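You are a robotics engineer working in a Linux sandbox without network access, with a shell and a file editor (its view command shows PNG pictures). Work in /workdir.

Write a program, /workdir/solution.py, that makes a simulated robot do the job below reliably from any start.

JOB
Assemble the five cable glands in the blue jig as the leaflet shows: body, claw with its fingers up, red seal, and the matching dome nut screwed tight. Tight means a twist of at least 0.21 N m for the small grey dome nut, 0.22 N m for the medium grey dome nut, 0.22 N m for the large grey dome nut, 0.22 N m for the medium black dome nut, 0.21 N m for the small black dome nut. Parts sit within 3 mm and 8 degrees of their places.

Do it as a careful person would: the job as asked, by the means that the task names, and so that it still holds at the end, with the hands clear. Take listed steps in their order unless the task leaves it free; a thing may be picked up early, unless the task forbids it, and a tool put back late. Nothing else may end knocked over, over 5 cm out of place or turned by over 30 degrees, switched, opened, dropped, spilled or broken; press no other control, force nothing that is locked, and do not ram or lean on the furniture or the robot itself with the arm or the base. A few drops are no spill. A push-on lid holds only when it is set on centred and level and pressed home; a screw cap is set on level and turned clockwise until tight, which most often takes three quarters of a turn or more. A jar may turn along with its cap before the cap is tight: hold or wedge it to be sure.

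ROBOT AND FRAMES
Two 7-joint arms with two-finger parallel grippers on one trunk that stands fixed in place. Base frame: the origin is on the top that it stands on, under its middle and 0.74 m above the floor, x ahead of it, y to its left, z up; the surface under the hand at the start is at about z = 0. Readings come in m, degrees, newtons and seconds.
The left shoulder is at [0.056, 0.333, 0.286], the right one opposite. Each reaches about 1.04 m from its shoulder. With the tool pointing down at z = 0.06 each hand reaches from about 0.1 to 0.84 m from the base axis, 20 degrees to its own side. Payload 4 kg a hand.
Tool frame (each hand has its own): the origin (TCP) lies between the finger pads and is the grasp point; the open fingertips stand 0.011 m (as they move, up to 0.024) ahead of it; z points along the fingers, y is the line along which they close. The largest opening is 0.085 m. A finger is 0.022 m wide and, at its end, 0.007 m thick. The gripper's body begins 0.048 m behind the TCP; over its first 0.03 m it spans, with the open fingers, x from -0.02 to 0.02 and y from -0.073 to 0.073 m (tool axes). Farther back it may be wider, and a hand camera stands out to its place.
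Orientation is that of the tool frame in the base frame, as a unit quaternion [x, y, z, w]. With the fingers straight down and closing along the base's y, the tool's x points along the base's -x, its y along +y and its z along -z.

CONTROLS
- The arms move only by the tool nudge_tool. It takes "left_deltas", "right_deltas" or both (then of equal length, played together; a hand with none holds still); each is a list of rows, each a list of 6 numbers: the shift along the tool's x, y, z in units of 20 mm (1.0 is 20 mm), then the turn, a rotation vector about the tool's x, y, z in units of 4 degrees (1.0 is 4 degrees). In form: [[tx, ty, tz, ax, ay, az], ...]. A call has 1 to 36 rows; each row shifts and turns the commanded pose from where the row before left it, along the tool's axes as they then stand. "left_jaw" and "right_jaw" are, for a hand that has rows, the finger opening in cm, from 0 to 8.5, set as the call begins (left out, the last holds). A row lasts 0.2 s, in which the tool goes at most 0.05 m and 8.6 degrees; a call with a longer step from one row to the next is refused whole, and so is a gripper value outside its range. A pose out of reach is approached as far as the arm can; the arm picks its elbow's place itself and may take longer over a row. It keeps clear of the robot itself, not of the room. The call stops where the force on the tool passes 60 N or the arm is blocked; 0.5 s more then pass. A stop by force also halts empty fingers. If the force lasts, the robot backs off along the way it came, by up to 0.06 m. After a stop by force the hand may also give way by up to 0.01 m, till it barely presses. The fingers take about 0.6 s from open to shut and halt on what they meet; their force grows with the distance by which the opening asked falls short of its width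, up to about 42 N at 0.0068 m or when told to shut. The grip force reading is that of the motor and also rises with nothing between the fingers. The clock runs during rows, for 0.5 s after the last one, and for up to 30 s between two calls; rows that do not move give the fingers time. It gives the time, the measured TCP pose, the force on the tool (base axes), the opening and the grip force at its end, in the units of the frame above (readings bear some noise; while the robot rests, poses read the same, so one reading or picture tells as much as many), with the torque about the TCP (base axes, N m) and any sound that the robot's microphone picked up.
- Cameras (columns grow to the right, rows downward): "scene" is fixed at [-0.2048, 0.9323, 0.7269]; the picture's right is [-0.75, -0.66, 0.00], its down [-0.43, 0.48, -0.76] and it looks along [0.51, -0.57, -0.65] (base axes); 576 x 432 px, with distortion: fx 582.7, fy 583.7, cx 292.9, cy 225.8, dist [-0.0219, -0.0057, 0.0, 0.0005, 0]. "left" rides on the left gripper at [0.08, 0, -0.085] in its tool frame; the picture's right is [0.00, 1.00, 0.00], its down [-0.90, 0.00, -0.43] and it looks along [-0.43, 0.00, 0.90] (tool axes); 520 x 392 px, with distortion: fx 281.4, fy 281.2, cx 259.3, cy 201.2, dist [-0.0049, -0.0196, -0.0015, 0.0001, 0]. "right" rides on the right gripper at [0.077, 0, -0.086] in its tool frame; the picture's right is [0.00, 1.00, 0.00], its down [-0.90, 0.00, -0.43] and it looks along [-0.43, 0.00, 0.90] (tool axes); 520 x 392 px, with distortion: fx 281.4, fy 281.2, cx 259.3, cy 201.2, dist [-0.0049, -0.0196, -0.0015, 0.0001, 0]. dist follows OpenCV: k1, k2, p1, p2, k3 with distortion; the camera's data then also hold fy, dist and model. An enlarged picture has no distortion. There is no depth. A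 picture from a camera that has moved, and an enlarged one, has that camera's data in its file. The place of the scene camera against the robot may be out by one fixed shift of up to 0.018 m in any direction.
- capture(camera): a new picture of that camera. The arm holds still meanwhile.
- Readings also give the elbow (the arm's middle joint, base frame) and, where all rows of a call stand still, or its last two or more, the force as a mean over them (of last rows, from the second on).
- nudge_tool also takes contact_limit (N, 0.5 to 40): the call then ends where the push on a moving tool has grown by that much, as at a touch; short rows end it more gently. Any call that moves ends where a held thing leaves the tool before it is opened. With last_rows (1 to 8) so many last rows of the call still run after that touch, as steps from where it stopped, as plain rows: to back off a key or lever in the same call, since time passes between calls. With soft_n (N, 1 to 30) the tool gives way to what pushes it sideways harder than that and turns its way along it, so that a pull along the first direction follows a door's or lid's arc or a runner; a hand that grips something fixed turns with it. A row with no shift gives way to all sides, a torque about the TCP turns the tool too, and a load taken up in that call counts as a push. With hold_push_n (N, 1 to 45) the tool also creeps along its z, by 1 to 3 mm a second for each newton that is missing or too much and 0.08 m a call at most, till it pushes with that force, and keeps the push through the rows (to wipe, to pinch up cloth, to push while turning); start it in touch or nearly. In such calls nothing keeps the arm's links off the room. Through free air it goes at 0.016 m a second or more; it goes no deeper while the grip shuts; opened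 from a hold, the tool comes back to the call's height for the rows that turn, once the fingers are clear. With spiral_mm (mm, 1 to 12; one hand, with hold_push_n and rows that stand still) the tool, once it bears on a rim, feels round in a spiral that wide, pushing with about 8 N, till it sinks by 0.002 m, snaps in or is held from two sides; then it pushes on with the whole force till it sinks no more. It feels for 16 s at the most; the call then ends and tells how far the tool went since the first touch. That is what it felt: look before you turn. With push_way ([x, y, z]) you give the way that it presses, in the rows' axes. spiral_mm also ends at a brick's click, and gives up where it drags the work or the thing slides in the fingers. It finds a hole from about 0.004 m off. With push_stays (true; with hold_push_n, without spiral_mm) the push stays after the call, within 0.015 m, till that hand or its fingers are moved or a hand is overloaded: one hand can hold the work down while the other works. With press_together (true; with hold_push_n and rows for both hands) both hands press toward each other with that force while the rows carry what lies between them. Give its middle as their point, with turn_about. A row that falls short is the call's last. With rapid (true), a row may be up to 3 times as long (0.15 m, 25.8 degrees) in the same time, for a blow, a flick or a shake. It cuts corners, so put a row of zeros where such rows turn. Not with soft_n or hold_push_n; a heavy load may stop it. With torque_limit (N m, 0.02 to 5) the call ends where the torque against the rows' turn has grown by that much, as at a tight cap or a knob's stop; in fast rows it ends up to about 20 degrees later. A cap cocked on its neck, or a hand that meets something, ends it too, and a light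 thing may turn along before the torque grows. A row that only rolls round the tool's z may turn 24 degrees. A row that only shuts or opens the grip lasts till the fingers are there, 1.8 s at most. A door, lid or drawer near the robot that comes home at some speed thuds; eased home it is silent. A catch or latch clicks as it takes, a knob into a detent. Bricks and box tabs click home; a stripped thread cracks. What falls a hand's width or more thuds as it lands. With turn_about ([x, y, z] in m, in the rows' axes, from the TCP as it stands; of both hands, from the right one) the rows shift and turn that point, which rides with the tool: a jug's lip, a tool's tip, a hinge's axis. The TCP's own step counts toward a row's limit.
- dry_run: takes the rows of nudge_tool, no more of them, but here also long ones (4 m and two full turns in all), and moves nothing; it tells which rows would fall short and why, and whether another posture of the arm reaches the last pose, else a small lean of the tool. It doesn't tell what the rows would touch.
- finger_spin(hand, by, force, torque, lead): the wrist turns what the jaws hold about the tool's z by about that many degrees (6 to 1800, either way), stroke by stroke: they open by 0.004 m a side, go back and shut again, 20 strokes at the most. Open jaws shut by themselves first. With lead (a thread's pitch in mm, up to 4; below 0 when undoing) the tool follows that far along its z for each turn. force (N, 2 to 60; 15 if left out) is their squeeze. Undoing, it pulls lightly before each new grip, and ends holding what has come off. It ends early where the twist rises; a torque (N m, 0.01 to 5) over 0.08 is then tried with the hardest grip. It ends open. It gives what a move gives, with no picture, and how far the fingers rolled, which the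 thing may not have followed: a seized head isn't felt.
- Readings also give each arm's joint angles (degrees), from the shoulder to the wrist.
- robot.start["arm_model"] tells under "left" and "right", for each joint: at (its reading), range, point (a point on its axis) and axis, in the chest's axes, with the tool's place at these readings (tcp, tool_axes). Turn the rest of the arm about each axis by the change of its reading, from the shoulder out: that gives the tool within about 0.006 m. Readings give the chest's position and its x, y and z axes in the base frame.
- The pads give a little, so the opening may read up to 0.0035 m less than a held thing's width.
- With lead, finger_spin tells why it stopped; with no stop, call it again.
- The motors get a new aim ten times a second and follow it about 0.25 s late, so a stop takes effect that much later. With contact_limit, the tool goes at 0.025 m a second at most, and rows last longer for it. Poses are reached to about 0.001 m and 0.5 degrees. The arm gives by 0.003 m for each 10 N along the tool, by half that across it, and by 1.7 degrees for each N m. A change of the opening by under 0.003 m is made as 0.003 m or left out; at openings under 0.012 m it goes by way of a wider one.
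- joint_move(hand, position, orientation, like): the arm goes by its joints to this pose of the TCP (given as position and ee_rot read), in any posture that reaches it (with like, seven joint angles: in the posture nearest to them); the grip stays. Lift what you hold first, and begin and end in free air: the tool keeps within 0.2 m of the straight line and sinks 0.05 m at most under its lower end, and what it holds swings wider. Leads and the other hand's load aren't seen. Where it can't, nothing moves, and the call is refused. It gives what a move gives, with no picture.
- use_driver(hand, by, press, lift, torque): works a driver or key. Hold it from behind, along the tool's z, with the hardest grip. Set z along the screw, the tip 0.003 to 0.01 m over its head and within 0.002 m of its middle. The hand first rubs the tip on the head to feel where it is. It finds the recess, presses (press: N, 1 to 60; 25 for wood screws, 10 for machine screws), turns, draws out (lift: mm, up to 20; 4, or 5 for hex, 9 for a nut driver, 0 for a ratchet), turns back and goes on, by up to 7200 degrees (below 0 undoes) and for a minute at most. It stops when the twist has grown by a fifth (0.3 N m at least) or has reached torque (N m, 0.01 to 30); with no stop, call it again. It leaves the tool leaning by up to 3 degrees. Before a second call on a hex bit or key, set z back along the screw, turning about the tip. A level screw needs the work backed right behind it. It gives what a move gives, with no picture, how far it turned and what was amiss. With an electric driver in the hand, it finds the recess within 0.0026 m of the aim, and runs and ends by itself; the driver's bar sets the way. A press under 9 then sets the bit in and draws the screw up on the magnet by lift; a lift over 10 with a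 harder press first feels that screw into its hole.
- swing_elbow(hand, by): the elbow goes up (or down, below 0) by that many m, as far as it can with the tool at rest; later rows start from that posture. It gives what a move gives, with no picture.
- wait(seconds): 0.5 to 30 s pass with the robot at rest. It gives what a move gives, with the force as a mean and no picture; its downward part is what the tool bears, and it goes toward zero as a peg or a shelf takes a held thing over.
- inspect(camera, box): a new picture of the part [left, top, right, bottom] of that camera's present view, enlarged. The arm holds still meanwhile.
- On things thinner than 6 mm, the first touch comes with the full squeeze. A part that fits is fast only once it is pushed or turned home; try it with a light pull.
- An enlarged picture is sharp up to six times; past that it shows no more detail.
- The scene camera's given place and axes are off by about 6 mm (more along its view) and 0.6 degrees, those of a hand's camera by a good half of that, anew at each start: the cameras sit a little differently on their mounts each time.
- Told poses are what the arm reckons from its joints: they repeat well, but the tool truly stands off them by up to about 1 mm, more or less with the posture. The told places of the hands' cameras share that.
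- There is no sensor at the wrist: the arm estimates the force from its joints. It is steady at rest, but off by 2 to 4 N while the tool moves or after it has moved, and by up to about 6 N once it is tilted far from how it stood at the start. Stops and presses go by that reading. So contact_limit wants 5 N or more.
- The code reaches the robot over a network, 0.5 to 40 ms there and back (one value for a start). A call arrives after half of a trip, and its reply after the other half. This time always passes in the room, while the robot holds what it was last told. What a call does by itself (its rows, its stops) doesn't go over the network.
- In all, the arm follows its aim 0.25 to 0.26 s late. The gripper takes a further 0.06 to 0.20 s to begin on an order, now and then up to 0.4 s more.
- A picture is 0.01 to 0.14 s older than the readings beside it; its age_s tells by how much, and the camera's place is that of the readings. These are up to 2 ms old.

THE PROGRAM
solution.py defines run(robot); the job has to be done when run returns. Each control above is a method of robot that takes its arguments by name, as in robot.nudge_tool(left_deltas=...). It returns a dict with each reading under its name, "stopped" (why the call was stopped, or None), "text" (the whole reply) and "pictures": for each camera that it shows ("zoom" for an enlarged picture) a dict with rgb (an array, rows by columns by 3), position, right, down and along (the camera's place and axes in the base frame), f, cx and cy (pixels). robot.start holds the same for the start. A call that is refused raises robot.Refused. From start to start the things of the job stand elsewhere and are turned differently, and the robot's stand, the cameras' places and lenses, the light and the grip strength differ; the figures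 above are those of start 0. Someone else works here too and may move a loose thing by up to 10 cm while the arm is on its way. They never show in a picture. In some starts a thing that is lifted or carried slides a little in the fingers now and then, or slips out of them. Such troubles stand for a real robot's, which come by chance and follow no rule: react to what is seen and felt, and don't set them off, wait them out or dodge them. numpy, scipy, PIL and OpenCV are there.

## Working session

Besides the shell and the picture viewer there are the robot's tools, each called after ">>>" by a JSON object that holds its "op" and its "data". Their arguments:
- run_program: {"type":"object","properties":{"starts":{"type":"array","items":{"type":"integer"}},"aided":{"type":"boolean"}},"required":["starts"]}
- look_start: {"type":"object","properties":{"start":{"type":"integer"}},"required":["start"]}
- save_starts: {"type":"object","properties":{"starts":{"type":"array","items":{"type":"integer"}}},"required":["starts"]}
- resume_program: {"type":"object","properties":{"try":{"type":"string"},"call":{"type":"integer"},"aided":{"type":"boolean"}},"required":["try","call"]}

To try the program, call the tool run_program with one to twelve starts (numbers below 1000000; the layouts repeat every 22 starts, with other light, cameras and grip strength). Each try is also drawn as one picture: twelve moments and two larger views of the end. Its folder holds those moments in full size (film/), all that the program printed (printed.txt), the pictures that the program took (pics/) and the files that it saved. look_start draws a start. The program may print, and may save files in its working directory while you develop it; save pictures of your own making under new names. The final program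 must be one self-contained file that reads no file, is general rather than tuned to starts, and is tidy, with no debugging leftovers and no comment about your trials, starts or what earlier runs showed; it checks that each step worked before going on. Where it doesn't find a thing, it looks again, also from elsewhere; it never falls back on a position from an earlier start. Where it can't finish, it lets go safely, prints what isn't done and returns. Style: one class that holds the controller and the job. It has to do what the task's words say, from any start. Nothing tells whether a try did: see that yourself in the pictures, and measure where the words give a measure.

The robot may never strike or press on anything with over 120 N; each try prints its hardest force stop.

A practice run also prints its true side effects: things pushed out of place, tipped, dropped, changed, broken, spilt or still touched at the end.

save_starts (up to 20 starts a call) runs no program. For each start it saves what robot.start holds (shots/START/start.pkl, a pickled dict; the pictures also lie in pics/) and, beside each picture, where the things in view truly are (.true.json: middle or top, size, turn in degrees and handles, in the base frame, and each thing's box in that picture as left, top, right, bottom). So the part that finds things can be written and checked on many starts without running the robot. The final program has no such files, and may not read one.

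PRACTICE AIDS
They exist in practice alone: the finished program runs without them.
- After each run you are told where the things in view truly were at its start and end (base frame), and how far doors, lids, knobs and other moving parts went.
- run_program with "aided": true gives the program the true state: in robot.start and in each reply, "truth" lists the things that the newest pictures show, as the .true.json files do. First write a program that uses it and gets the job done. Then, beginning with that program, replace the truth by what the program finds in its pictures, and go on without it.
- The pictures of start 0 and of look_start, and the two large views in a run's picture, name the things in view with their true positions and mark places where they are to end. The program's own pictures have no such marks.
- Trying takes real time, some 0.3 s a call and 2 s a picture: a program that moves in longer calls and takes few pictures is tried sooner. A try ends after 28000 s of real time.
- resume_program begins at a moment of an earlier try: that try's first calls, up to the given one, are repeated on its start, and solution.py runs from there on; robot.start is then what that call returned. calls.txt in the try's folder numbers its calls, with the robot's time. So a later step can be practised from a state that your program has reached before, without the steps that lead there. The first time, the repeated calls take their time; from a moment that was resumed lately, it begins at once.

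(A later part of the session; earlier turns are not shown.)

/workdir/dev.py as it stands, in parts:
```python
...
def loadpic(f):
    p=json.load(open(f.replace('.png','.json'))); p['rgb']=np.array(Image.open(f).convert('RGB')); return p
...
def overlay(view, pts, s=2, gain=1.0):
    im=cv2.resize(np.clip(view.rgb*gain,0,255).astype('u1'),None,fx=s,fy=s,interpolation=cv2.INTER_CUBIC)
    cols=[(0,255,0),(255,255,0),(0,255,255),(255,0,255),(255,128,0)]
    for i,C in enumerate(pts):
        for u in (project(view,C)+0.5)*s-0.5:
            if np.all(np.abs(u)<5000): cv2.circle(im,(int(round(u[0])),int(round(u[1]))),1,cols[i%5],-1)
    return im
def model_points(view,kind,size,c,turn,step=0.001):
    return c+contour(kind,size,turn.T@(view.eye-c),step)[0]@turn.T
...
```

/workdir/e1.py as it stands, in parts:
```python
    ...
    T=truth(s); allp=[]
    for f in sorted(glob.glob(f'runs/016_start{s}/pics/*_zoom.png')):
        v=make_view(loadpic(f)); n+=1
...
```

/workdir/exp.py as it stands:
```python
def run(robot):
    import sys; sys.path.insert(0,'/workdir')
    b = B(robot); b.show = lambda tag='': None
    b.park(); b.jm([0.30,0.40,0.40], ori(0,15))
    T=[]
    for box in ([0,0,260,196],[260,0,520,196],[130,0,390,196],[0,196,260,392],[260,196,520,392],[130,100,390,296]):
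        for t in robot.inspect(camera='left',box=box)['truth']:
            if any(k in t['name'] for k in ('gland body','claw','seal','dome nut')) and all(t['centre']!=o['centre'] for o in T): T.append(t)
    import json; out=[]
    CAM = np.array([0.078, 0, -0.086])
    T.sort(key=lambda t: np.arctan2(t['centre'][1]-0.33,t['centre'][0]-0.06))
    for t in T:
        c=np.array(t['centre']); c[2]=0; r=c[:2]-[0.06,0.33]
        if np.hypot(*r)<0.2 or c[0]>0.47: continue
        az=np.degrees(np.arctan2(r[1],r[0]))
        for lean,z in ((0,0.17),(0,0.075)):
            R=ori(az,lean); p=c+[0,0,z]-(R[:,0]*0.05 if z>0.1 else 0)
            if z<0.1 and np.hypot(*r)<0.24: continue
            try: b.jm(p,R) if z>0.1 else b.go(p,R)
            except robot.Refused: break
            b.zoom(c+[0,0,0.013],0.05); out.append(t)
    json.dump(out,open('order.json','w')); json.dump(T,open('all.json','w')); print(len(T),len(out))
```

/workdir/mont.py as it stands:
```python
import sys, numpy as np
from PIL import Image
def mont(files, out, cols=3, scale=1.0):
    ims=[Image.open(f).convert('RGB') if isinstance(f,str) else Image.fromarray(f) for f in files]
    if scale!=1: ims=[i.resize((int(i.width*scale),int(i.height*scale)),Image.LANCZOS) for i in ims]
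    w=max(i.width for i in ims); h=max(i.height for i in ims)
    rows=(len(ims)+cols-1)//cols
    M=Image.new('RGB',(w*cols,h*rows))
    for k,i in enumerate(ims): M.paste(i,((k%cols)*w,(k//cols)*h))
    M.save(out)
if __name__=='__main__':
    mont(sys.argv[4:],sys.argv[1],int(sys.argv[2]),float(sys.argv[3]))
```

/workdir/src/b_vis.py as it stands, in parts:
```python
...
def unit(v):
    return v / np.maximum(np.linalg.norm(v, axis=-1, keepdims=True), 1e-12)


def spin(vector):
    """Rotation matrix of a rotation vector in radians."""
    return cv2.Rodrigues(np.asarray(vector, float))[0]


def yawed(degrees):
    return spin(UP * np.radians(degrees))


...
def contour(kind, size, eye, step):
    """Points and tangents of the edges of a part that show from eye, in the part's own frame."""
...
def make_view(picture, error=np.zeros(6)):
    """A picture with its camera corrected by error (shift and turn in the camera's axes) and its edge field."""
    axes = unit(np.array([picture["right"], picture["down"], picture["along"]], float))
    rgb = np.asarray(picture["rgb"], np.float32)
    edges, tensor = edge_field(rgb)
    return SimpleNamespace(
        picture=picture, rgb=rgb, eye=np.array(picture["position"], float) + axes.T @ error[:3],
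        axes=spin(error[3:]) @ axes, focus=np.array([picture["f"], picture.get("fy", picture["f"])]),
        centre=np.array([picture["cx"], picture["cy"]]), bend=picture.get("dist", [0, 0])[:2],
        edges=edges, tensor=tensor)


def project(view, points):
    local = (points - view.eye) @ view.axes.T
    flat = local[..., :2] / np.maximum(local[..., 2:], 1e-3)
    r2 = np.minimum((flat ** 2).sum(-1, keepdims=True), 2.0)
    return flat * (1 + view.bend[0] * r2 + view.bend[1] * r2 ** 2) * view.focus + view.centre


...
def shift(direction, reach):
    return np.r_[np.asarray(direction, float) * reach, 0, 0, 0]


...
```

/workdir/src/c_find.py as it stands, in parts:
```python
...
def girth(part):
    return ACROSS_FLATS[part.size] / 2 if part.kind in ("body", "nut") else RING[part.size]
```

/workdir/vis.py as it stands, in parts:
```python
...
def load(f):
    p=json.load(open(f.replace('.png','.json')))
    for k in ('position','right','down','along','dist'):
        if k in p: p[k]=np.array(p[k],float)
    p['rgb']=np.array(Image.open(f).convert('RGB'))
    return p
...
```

>>> {"op": "run_program", "data": {"starts": [0,8,19,21], "aided": true}}

```text
start 0: the program ran to its end; ended at 48 s after 54 calls; force stops 0; side effects: none; picture: runs/017_start0/film.png
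truly, at the start (base frame, m): small grey gland body middle [0.185, 0.403, 0.015], turned 48.0 degrees; small claw middle [0.1, 0.531, 0.009], turned -14.0 degrees; medium grey gland body middle [0.169, 0.605, 0.015], turned -150.0 degrees; medium claw middle [0.456, 0.448, 0.009], turned 67.0 degrees; large grey gland body middle [0.386, 0.438, 0.015], turned -180.0 degrees; large claw middle [0.376, 0.592, 0.009], turned 58.0 degrees; large seal middle [0.175, 0.47, 0.008], turned -10.0 degrees; medium black gland body middle [0.08, 0.443, 0.015], turned -177.0 degrees; medium claw middle [0.391, 0.68, 0.009], turned -180.0 degrees; medium seal middle [0.29, 0.676, 0.008], turned 175.0 degrees; small black gland body middle [0.356, 0.16, 0.015], turned 173.0 degrees; small claw middle [0.473, 0.585, 0.009], turned 82.0 degrees; small seal middle [0.399, 0.256, 0.008], turned 162.0 degrees; small grey dome nut middle [0.423, 0.501, 0.012], turned -88.0 degrees; medium grey dome nut middle [0.458, 0.252, 0.012], turned -168.0 degrees; large grey dome nut middle [0.437, 0.332, 0.012], turned -177.0 degrees
truly, at the end (base frame, m): small grey gland body middle [0.185, 0.403, 0.015], turned 48.0 degrees; small claw middle [0.1, 0.531, 0.009], turned -14.0 degrees; medium grey gland body middle [0.169, 0.605, 0.015], turned -150.0 degrees; medium claw middle [0.456, 0.448, 0.009], turned 67.0 degrees; large grey gland body middle [0.386, 0.438, 0.015], turned -180.0 degrees; large claw middle [0.376, 0.592, 0.009], turned 58.0 degrees; large seal middle [0.175, 0.47, 0.008], turned -10.0 degrees; medium black gland body middle [0.08, 0.443, 0.015], turned -177.0 degrees; medium claw middle [0.391, 0.68, 0.009], turned -180.0 degrees; medium seal middle [0.29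, 0.676, 0.008], turned 175.0 degrees; small claw middle [0.473, 0.585, 0.009], turned 82.0 degrees; small seal middle [0.399, 0.256, 0.008], turned 162.0 degrees; small grey dome nut middle [0.423, 0.501, 0.012], turned -88.0 degrees; medium grey dome nut middle [0.458, 0.252, 0.012], turned -168.0 degrees; large grey dome nut middle [0.437, 0.332, 0.012], turned -177.0 degrees; medium black dome nut middle [0.189, 0.531, 0.012], turned -82.0 degrees
park [0.3695, -0.3302, 0.3501] [3.5, -0.4, 4.0, 99.0, -0.2, 81.3, 90.6] 3.0
17 23

start 8: the program ran to its end; ended at 51 s after 52 calls; force stops 0; side effects: none; picture: runs/017_start8/film.png
truly, at the start (base frame, m): small grey gland body middle [0.402, 0.231, 0.015], turned -127.0 degrees; small claw middle [0.428, 0.46, 0.009], turned 167.0 degrees; small seal middle [0.142, 0.434, 0.008], turned -65.0 degrees; medium grey gland body middle [0.164, 0.562, 0.015], turned 75.0 degrees; medium claw middle [0.379, 0.414, 0.009], turned -157.0 degrees; medium seal middle [0.345, 0.072, 0.008], turned 42.0 degrees; large grey gland body middle [0.019, 0.21, 0.015], turned -60.0 degrees; large claw middle [0.39, 0.33, 0.009], turned 91.0 degrees; large seal middle [0.546, -0.016, 0.008], turned 44.0 degrees; medium black gland body middle [0.239, 0.08, 0.015], turned -77.0 degrees; medium claw middle [0.446, 0.534, 0.009], turned 25.0 degrees; medium seal middle [0.096, 0.478, 0.008], turned 179.0 degrees; small black gland body middle [0.201, 0.208, 0.015], turned 63.0 degrees; small claw middle [0.359, 0.481, 0.009], turned 104.0 degrees; small grey dome nut middle [0.196, 0.446, 0.012], turned 72.0 degrees; medium grey dome nut middle [0.415, 0.127, 0.012], turned -93.0 degrees
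truly, at the end (base frame, m): small grey gland body middle [0.402, 0.231, 0.015], turned -127.0 degrees; small claw middle [0.428, 0.46, 0.009], turned 167.0 degrees; small seal middle [0.142, 0.434, 0.008], turned -65.0 degrees; medium grey gland body middle [0.164, 0.562, 0.015], turned 75.0 degrees; medium claw middle [0.379, 0.414, 0.009], turned -157.0 degrees; large grey gland body middle [0.019, 0.21, 0.015], turned -60.0 degrees; large claw middle [0.39, 0.33, 0.009], turned 91.0 degrees; large seal middle [0.546, -0.016, 0.008], turned 44.0 degrees; medium black gland body middle [0.239, 0.08, 0.015], turned -77.0 degrees; medium claw middle [0.446, 0.534, 0.009], turned 25.0 degrees; medium seal middle [0.096, 0.478, 0.008], turned 179.0 degrees; small black gland body middle [0.201, 0.208, 0.015], turned 63.0 degrees; small claw middle [0.359, 0.481, 0.009], turned 104.0 degrees; medium grey dome nut middle [0.415, 0.127, 0.012], turned -93.0 degrees; large grey dome nut middle [0.19, 0.356, 0.012], turned 179.0 degrees; medium black dome nut middle [0.342, 0.539, 0.012], turned 111.0 degrees
park [0.37, -0.3305, 0.3497] [4.8, -0.4, 5.1, 99.0, 0.0, 81.2, 90.3] 2.9
17 22

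start 19: the program ran to its end; ended at 55 s after 64 calls; force stops 0; side effects: none; picture: runs/017_start19/film.png
truly, at the start (base frame, m): small grey gland body middle [0.393, 0.659, 0.015], turned 155.0 degrees; small claw middle [0.202, 0.682, 0.009], turned -46.0 degrees; small seal middle [0.368, 0.415, 0.008], turned 139.0 degrees; medium grey gland body middle [0.353, 0.582, 0.015], turned 174.0 degrees; medium claw middle [0.375, 0.778, 0.009], turned 130.0 degrees; medium seal middle [0.438, 0.276, 0.008], turned 101.0 degrees; large grey gland body middle [0.418, 0.571, 0.015], turned 1.0 degrees; large claw middle [0.078, 0.712, 0.009], turned -140.0 degrees; large seal middle [0.058, 0.582, 0.008], turned 112.0 degrees; medium black gland body middle [0.216, 0.433, 0.015], turned -138.0 degrees; medium claw middle [0.277, 0.781, 0.009], turned -67.0 degrees; medium seal middle [0.374, 0.264, 0.008], turned -152.0 degrees; small black gland body middle [0.166, 0.308, 0.015], turned -72.0 degrees; small claw middle [0.096, 0.651, 0.009], turned 118.0 degrees; small seal middle [0.306, 0.246, 0.008], turned -18.0 degrees; small grey dome nut middle [0.379, 0.487, 0.012], turned 169.0 degrees
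truly, at the end (base frame, m): small grey gland body middle [0.393, 0.659, 0.015], turned 155.0 degrees; small claw middle [0.202, 0.682, 0.009], turned -46.0 degrees; small seal middle [0.368, 0.415, 0.008], turned 139.0 degrees; medium grey gland body middle [0.353, 0.582, 0.015], turned 174.0 degrees; medium claw middle [0.375, 0.778, 0.009], turned 130.0 degrees; medium seal middle [0.438, 0.276, 0.008], turned 101.0 degrees; large grey gland body middle [0.418, 0.571, 0.015], turned 1.0 degrees; large claw middle [0.078, 0.712, 0.009], turned -140.0 degrees; large seal middle [0.058, 0.582, 0.008], turned 112.0 degrees; medium black gland body middle [0.216, 0.433, 0.015], turned -138.0 degrees; medium claw middle [0.277, 0.781, 0.009], turned -67.0 degrees; medium seal middle [0.374, 0.264, 0.008], turned -152.0 degrees; small black gland body middle [0.166, 0.308, 0.015], turned -72.0 degrees; small claw middle [0.096, 0.651, 0.009], turned 118.0 degrees; small seal middle [0.306, 0.246, 0.008], turned -18.0 degrees; small grey dome nut middle [0.379, 0.487, 0.012], turned 169.0 degrees
park [0.3698, -0.3307, 0.35] [6.4, -0.3, 6.7, 98.9, 0.1, 81.4, 90.0] 2.9
16 28

start 21: the program ran to its end; ended at 49 s after 54 calls; force stops 0; side effects: none; picture: runs/017_start21/film.png
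truly, at the start (base frame, m): small grey gland body middle [0.215, 0.618, 0.015], turned 47.0 degrees; small claw middle [0.489, 0.738, 0.009], turned -109.0 degrees; small seal middle [0.368, 0.353, 0.008], turned 113.0 degrees; medium grey gland body middle [0.409, 0.666, 0.015], turned 82.0 degrees; medium claw middle [0.163, 0.331, 0.009], turned 71.0 degrees; large grey gland body middle [0.369, 0.463, 0.015], turned 15.0 degrees; large claw middle [0.034, 0.722, 0.009], turned 47.0 degrees; large seal middle [0.129, 0.544, 0.008], turned -16.0 degrees; medium black gland body middle [0.386, 0.784, 0.015], turned 140.0 degrees; medium claw middle [0.113, 0.647, 0.009], turned 161.0 degrees; medium seal middle [0.101, 0.475, 0.008], turned 68.0 degrees; small black gland body middle [0.51, 0.229, 0.015], turned -119.0 degrees; small claw middle [0.044, 0.662, 0.009], turned 139.0 degrees; small grey dome nut middle [0.253, 0.774, 0.012], turned 147.0 degrees; medium grey dome nut middle [0.427, 0.36, 0.012], turned 143.0 degrees; large grey dome nut middle [0.452, 0.467, 0.012], turned -95.0 degrees
truly, at the end (base frame, m): small grey gland body middle [0.215, 0.618, 0.015], turned 47.0 degrees; small claw middle [0.489, 0.738, 0.009], turned -109.0 degrees; medium grey gland body middle [0.409, 0.666, 0.015], turned 82.0 degrees; medium claw middle [0.163, 0.331, 0.009], turned 71.0 degrees; large grey gland body middle [0.369, 0.463, 0.015], turned 15.0 degrees; large claw middle [0.034, 0.722, 0.009], turned 47.0 degrees; large seal middle [0.129, 0.544, 0.008], turned -16.0 degrees; medium black gland body middle [0.386, 0.784, 0.015], turned 140.0 degrees; medium claw middle [0.113, 0.647, 0.009], turned 161.0 degrees; medium seal middle [0.101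, 0.475, 0.008], turned 68.0 degrees; small black gland body middle [0.51, 0.229, 0.015], turned -119.0 degrees; small claw middle [0.044, 0.662, 0.009], turned 139.0 degrees; small grey dome nut middle [0.253, 0.774, 0.012], turned 147.0 degrees; medium grey dome nut middle [0.427, 0.36, 0.012], turned 143.0 degrees; large grey dome nut middle [0.452, 0.467, 0.012], turned -95.0 degrees; medium black dome nut middle [0.387, 0.596, 0.012], turned -71.0 degrees
park [0.3698, -0.3304, 0.3503] [2.0, -0.3, 2.4, 98.9, 0.0, 81.3, 90.3] 2.9
17 23
```

```bash
cd /workdir && cat > e3.py <<'EOF'
from dev import *
import pickle
def kd(t):
    n=t['name']; return ('body' if 'body' in n else 'claw' if 'claw' in n else 'seal' if 'seal' in n else 'nut'), ['small','medium','large'].index(n.split()[0])
data=[]
for s in (0,8,19,21):
    D=f'runs/017_start{s}/'; T=json.load(open(D+'order.json')); F=sorted(glob.glob(D+'pics/*_zoom.png'))[6:]
    P=[loadpic(f) for f in F]; err=np.zeros(6)
    for it in range(2):
        obs=[]
        for p,t in zip(P,T):
            v=make_view(p,err); k,z=kd(t); c0=np.r_[t['centre'][:2],0]; r=0.009 if it==0 else 0.003
            c,R,sc=fit(v,lambda e:contour(k,z,e,0.001),c0,yawed(t['yaw']),[shift((1,0,0),r),shift((0,1,0),r)])
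            obs.append((p,c0+UP*HEIGHT[k]*.8,project(v,c+UP*HEIGHT[k]*.8),v,k,z,c,R,sc,t))
        def res(e):
            o=[]
            for p,P0,u,v,*_ in obs:
                ax=unit(np.array([p['right'],p['down'],p['along']])); w=SimpleNamespace(**vars(v)); w.eye=np.array(p['position'])+ax.T@e[:3]; w.axes=spin(e[3:])@ax
                o.append((project(w,P0)-u)/v.focus[0]*np.linalg.norm(P0-v.eye)*1000)
            return np.r_[np.concatenate(o),e[:3]*100,e[3:]*50]
        r=least_squares(res,err,loss='cauchy',f_scale=0.5,x_scale=1e-3); err=r.x
    print(s,(err[:3]*1000).round(1),np.degrees(err[3:]).round(2),'res',np.median(abs(r.fun)).round(2))
    data+=[(o[0],err,o[4],o[5],o[6],o[7],o[8],o[9]) for o in obs]
pickle.dump(data,open('/tmp/close.pkl','wb'))
EOF
python3 e3.py; cat > e4.py <<'EOF'
from dev import *
import pickle
data=pickle.load(open('/tmp/close.pkl','rb'))
ims=[];seen=set()
for p,err,k,z,c,R,sc,t in data:
    if k!=sys.argv[1]: continue
    key=(z,'black' in t['name'],p['position'][2]>0.2)
    if key in seen: continue
    seen.add(key); v=make_view(p,err)
    c,R,sc=fit(v,lambda e:contour(k,z,e,0.001),c,R,[shift((1,0,0),.002),shift((0,1,0),.002)])
    im=overlay(v,[model_points(v,k,z,c,R)],2,1.3); u=(project(v,c+UP*0.012)*2).astype(int); h=int(2*v.focus[0]*(girth(SimpleNamespace(kind=k,size=z))+0.012)/np.linalg.norm(c-v.eye))
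    im=cv2.getRectSubPix(im,(2*h,2*h),tuple(map(float,u))); ims.append((key,cv2.resize(im,(400,400),interpolation=cv2.INTER_AREA))); print(key,round(sc,2))
mont([i for _,i in sorted(ims,key=lambda a:a[0])][:10],'/tmp/m.png',4)
EOF
python3 e4.py nut
```

```text
0 [2.6 0.5 2.8] [ 2.46 -0.14  0.09] res 0.46
8 [ 4.8 -0.6  1.7] [ 0.18 -0.2  -0.09] res 0.34
19 [-1.2  1.4  7.2] [ 0.27 -0.   -0.06] res 0.24
21 [ 3.6 -3.4  4.2] [0.07 0.04 0.39] res 0.3
(1, False, True) 0.53
(1, False, False) 0.35
(2, False, True) 0.56
(2, False, False) 0.42
(0, False, True) 0.51
(0, False, False) 0.34
```

View /tmp/m.png

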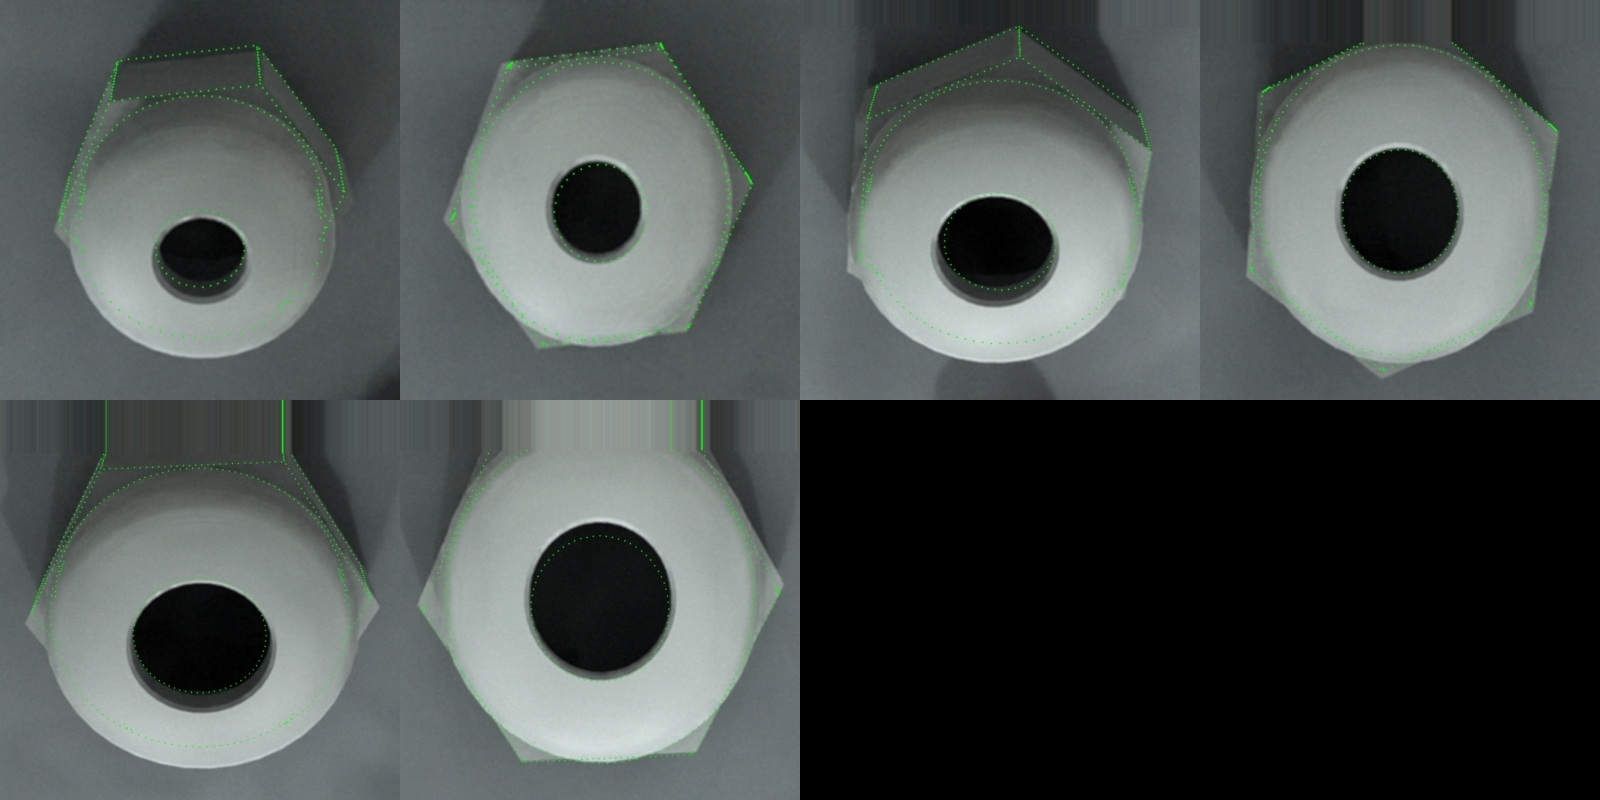

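```bash
cd /workdir && python3 - <<'EOF'
from dev import *
import pickle
data=pickle.load(open('/tmp/close.pkl','rb'))
ims=[];seen=set()
for p,err,k,z,c,R,sc,t in sorted(data,key=lambda d:-d[6]):
    key=(k,z,'black' in t['name'])
    if key in seen or p['position'][2]>0.2 or k=='nut' and not key[2] or (k=='seal' and z==1): continue
    seen.add(key); v=make_view(p,err)
    im=overlay(v,[model_points(v,k,z,c,R,0.002)],2,1.3 if not key[2] else 2.2); u=(project(v,c+UP*0.012)*2).astype(int); h=int(2*v.focus[0]*(girth(SimpleNamespace(kind=k,size=z))*1.2+0.006)/np.linalg.norm(c-v.eye))
    im=cv2.getRectSubPix(im,(2*h,2*h),tuple(map(float,u))); ims.append((key,cv2.resize(im,(400,400),interpolation=cv2.INTER_AREA))); print(key,round(sc,2))
mont([i for _,i in sorted(ims,key=lambda a:a[0])][:12],'/tmp/m.png',4)
EOF
```

```text
('seal', 0, False) 0.79
('claw', 1, False) 0.68
('claw', 2, False) 0.67
('claw', 0, False) 0.67
('seal', 2, False) 0.63
('body', 1, False) 0.62
('body', 0, False) 0.61
('body', 2, False) 0.61
('body', 1, True) 0.57
('body', 0, True) 0.42
```

View /tmp/m.png

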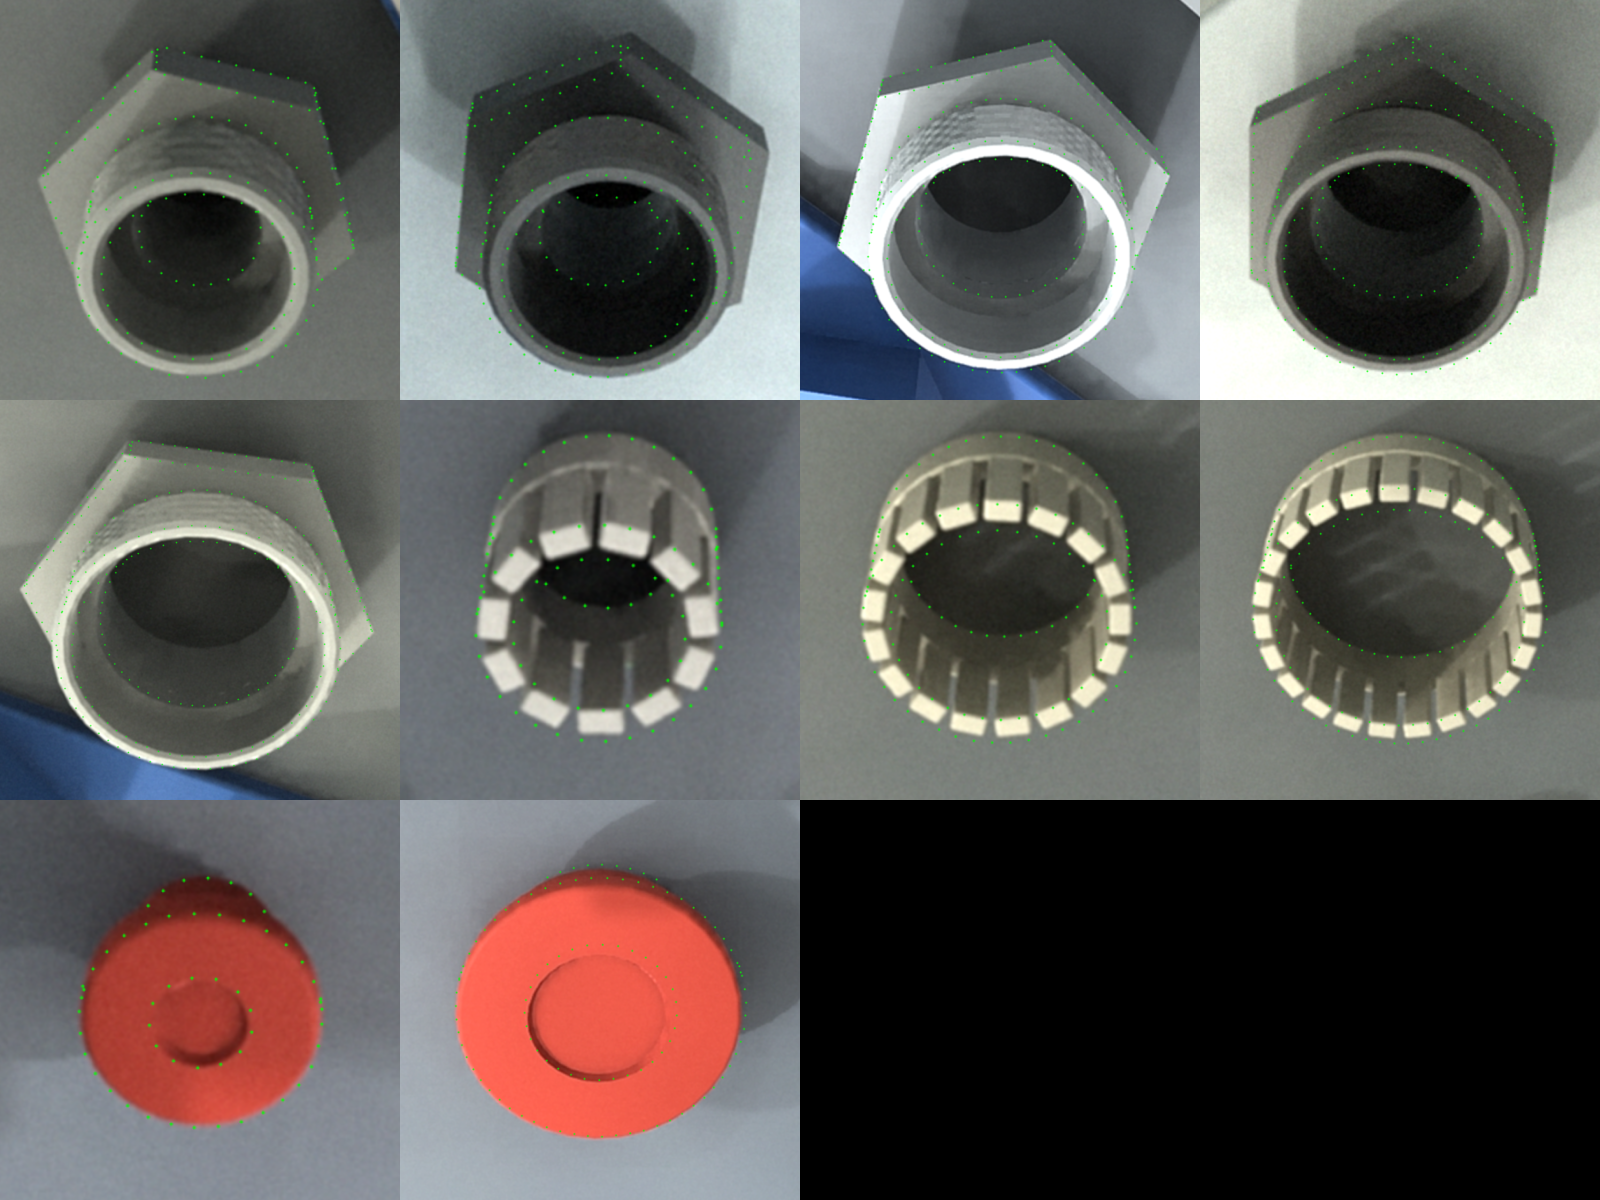

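```bash
cd /workdir && python3 - <<'EOF'
import numpy as np
from scipy.spatial.transform import Rotation as Rot
S=np.array([0.06,0.33,0.2857])
def fk(q,s3,s5):
    R1=Rot.from_euler('ZYZ',[-q[0],q[1],s3*q[2]],degrees=True).as_matrix()
    R2=R1@Rot.from_euler('Y',q[3],degrees=True).as_matrix()
    R3=R2@Rot.from_euler('ZYZ',[s5*q[4],q[5],q[6]-180],degrees=True).as_matrix()
    return S+0.4208*R1[:,2]+0.3143*R2[:,2]+0.3095*R3[:,2],R3
for q,p in (([18,47,74,139,-67,49,-43],[0.2918,0.4725,0.0508,150]),([-48.6,28.9,-22.6,137.3,35.7,19.0,114.2],[0.2925,0.4718,0.0498,-120]),([-55.1,24.0,26.6,78.1,-10.6,80.3,-98.5],[0.2067,0.7817,0.306,180])):
    for s3 in (1,-1):
        for s5 in (1,-1):
            P,R=fk(q,s3,s5); print(s3,s5,P.round(4),round(np.degrees(np.arctan2(R[1,0],R[0,0])),1),R[:,2].round(2),p)
EOF
python3 - <<'EOF'
import pickle,numpy as np
m=pickle.load(open('/workdir/shots/4/start.pkl','rb'))['arm_model']['left']
print(m['range'])
EOF
```

```text
1 1 [0.2839 0.4684 0.0599] 149.1 [-0.01  0.01 -1.  ] [0.2918, 0.4725, 0.0508, 150]
1 -1 [0.0524 0.6682 0.3622] 48.6 [-0.75  0.66 -0.02] [0.2918, 0.4725, 0.0508, 150]
-1 1 [-0.1449  0.0608  0.3622] 87.5 [-1.   -0.09 -0.02] [0.2918, 0.4725, 0.0508, 150]
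-1 -1 [0.1598 0.0864 0.0599] -99.1 [-0.01 -0.01 -1.  ] [0.2918, 0.4725, 0.0508, 150]
1 1 [0.2957 0.4752 0.0473] -119.8 [-0.  0. -1.] [0.2925, 0.4718, 0.0498, -120]
1 -1 [0.351  0.3738 0.0691] -50.7 [ 0.18 -0.32 -0.93] [0.2925, 0.4718, 0.0498, -120]
-1 1 [0.0669 0.6242 0.0691] -81.6 [-0.34  0.14 -0.93] [0.2925, 0.4718, 0.0498, -120]
-1 -1 [0.1745 0.5821 0.0473] -11.4 [ 0. -0. -1.] [0.2925, 0.4718, 0.0498, -120]
1 1 [0.2036 0.7772 0.308 ] 180.0 [-0.  0. -1.] [0.2067, 0.7817, 0.306, 180]
1 -1 [0.095  0.7969 0.3284] 176.9 [-0.35  0.06 -0.93] [0.2067, 0.7817, 0.306, 180]
-1 1 [0.4861 0.5241 0.3284] 131.5 [ 0.18 -0.31 -0.93] [0.2067, 0.7817, 0.306, 180]
-1 -1 [0.4301 0.6192 0.308 ] 127.2 [ 0. -0. -1.] [0.2067, 0.7817, 0.306, 180]
[[-175.0, 175.0], [-126.0, 126.0], [-175.0, 175.0], [2.0, 145.0], [-175.0, 175.0], [-117.0, 117.0], [-175.0, 175.0]]
```

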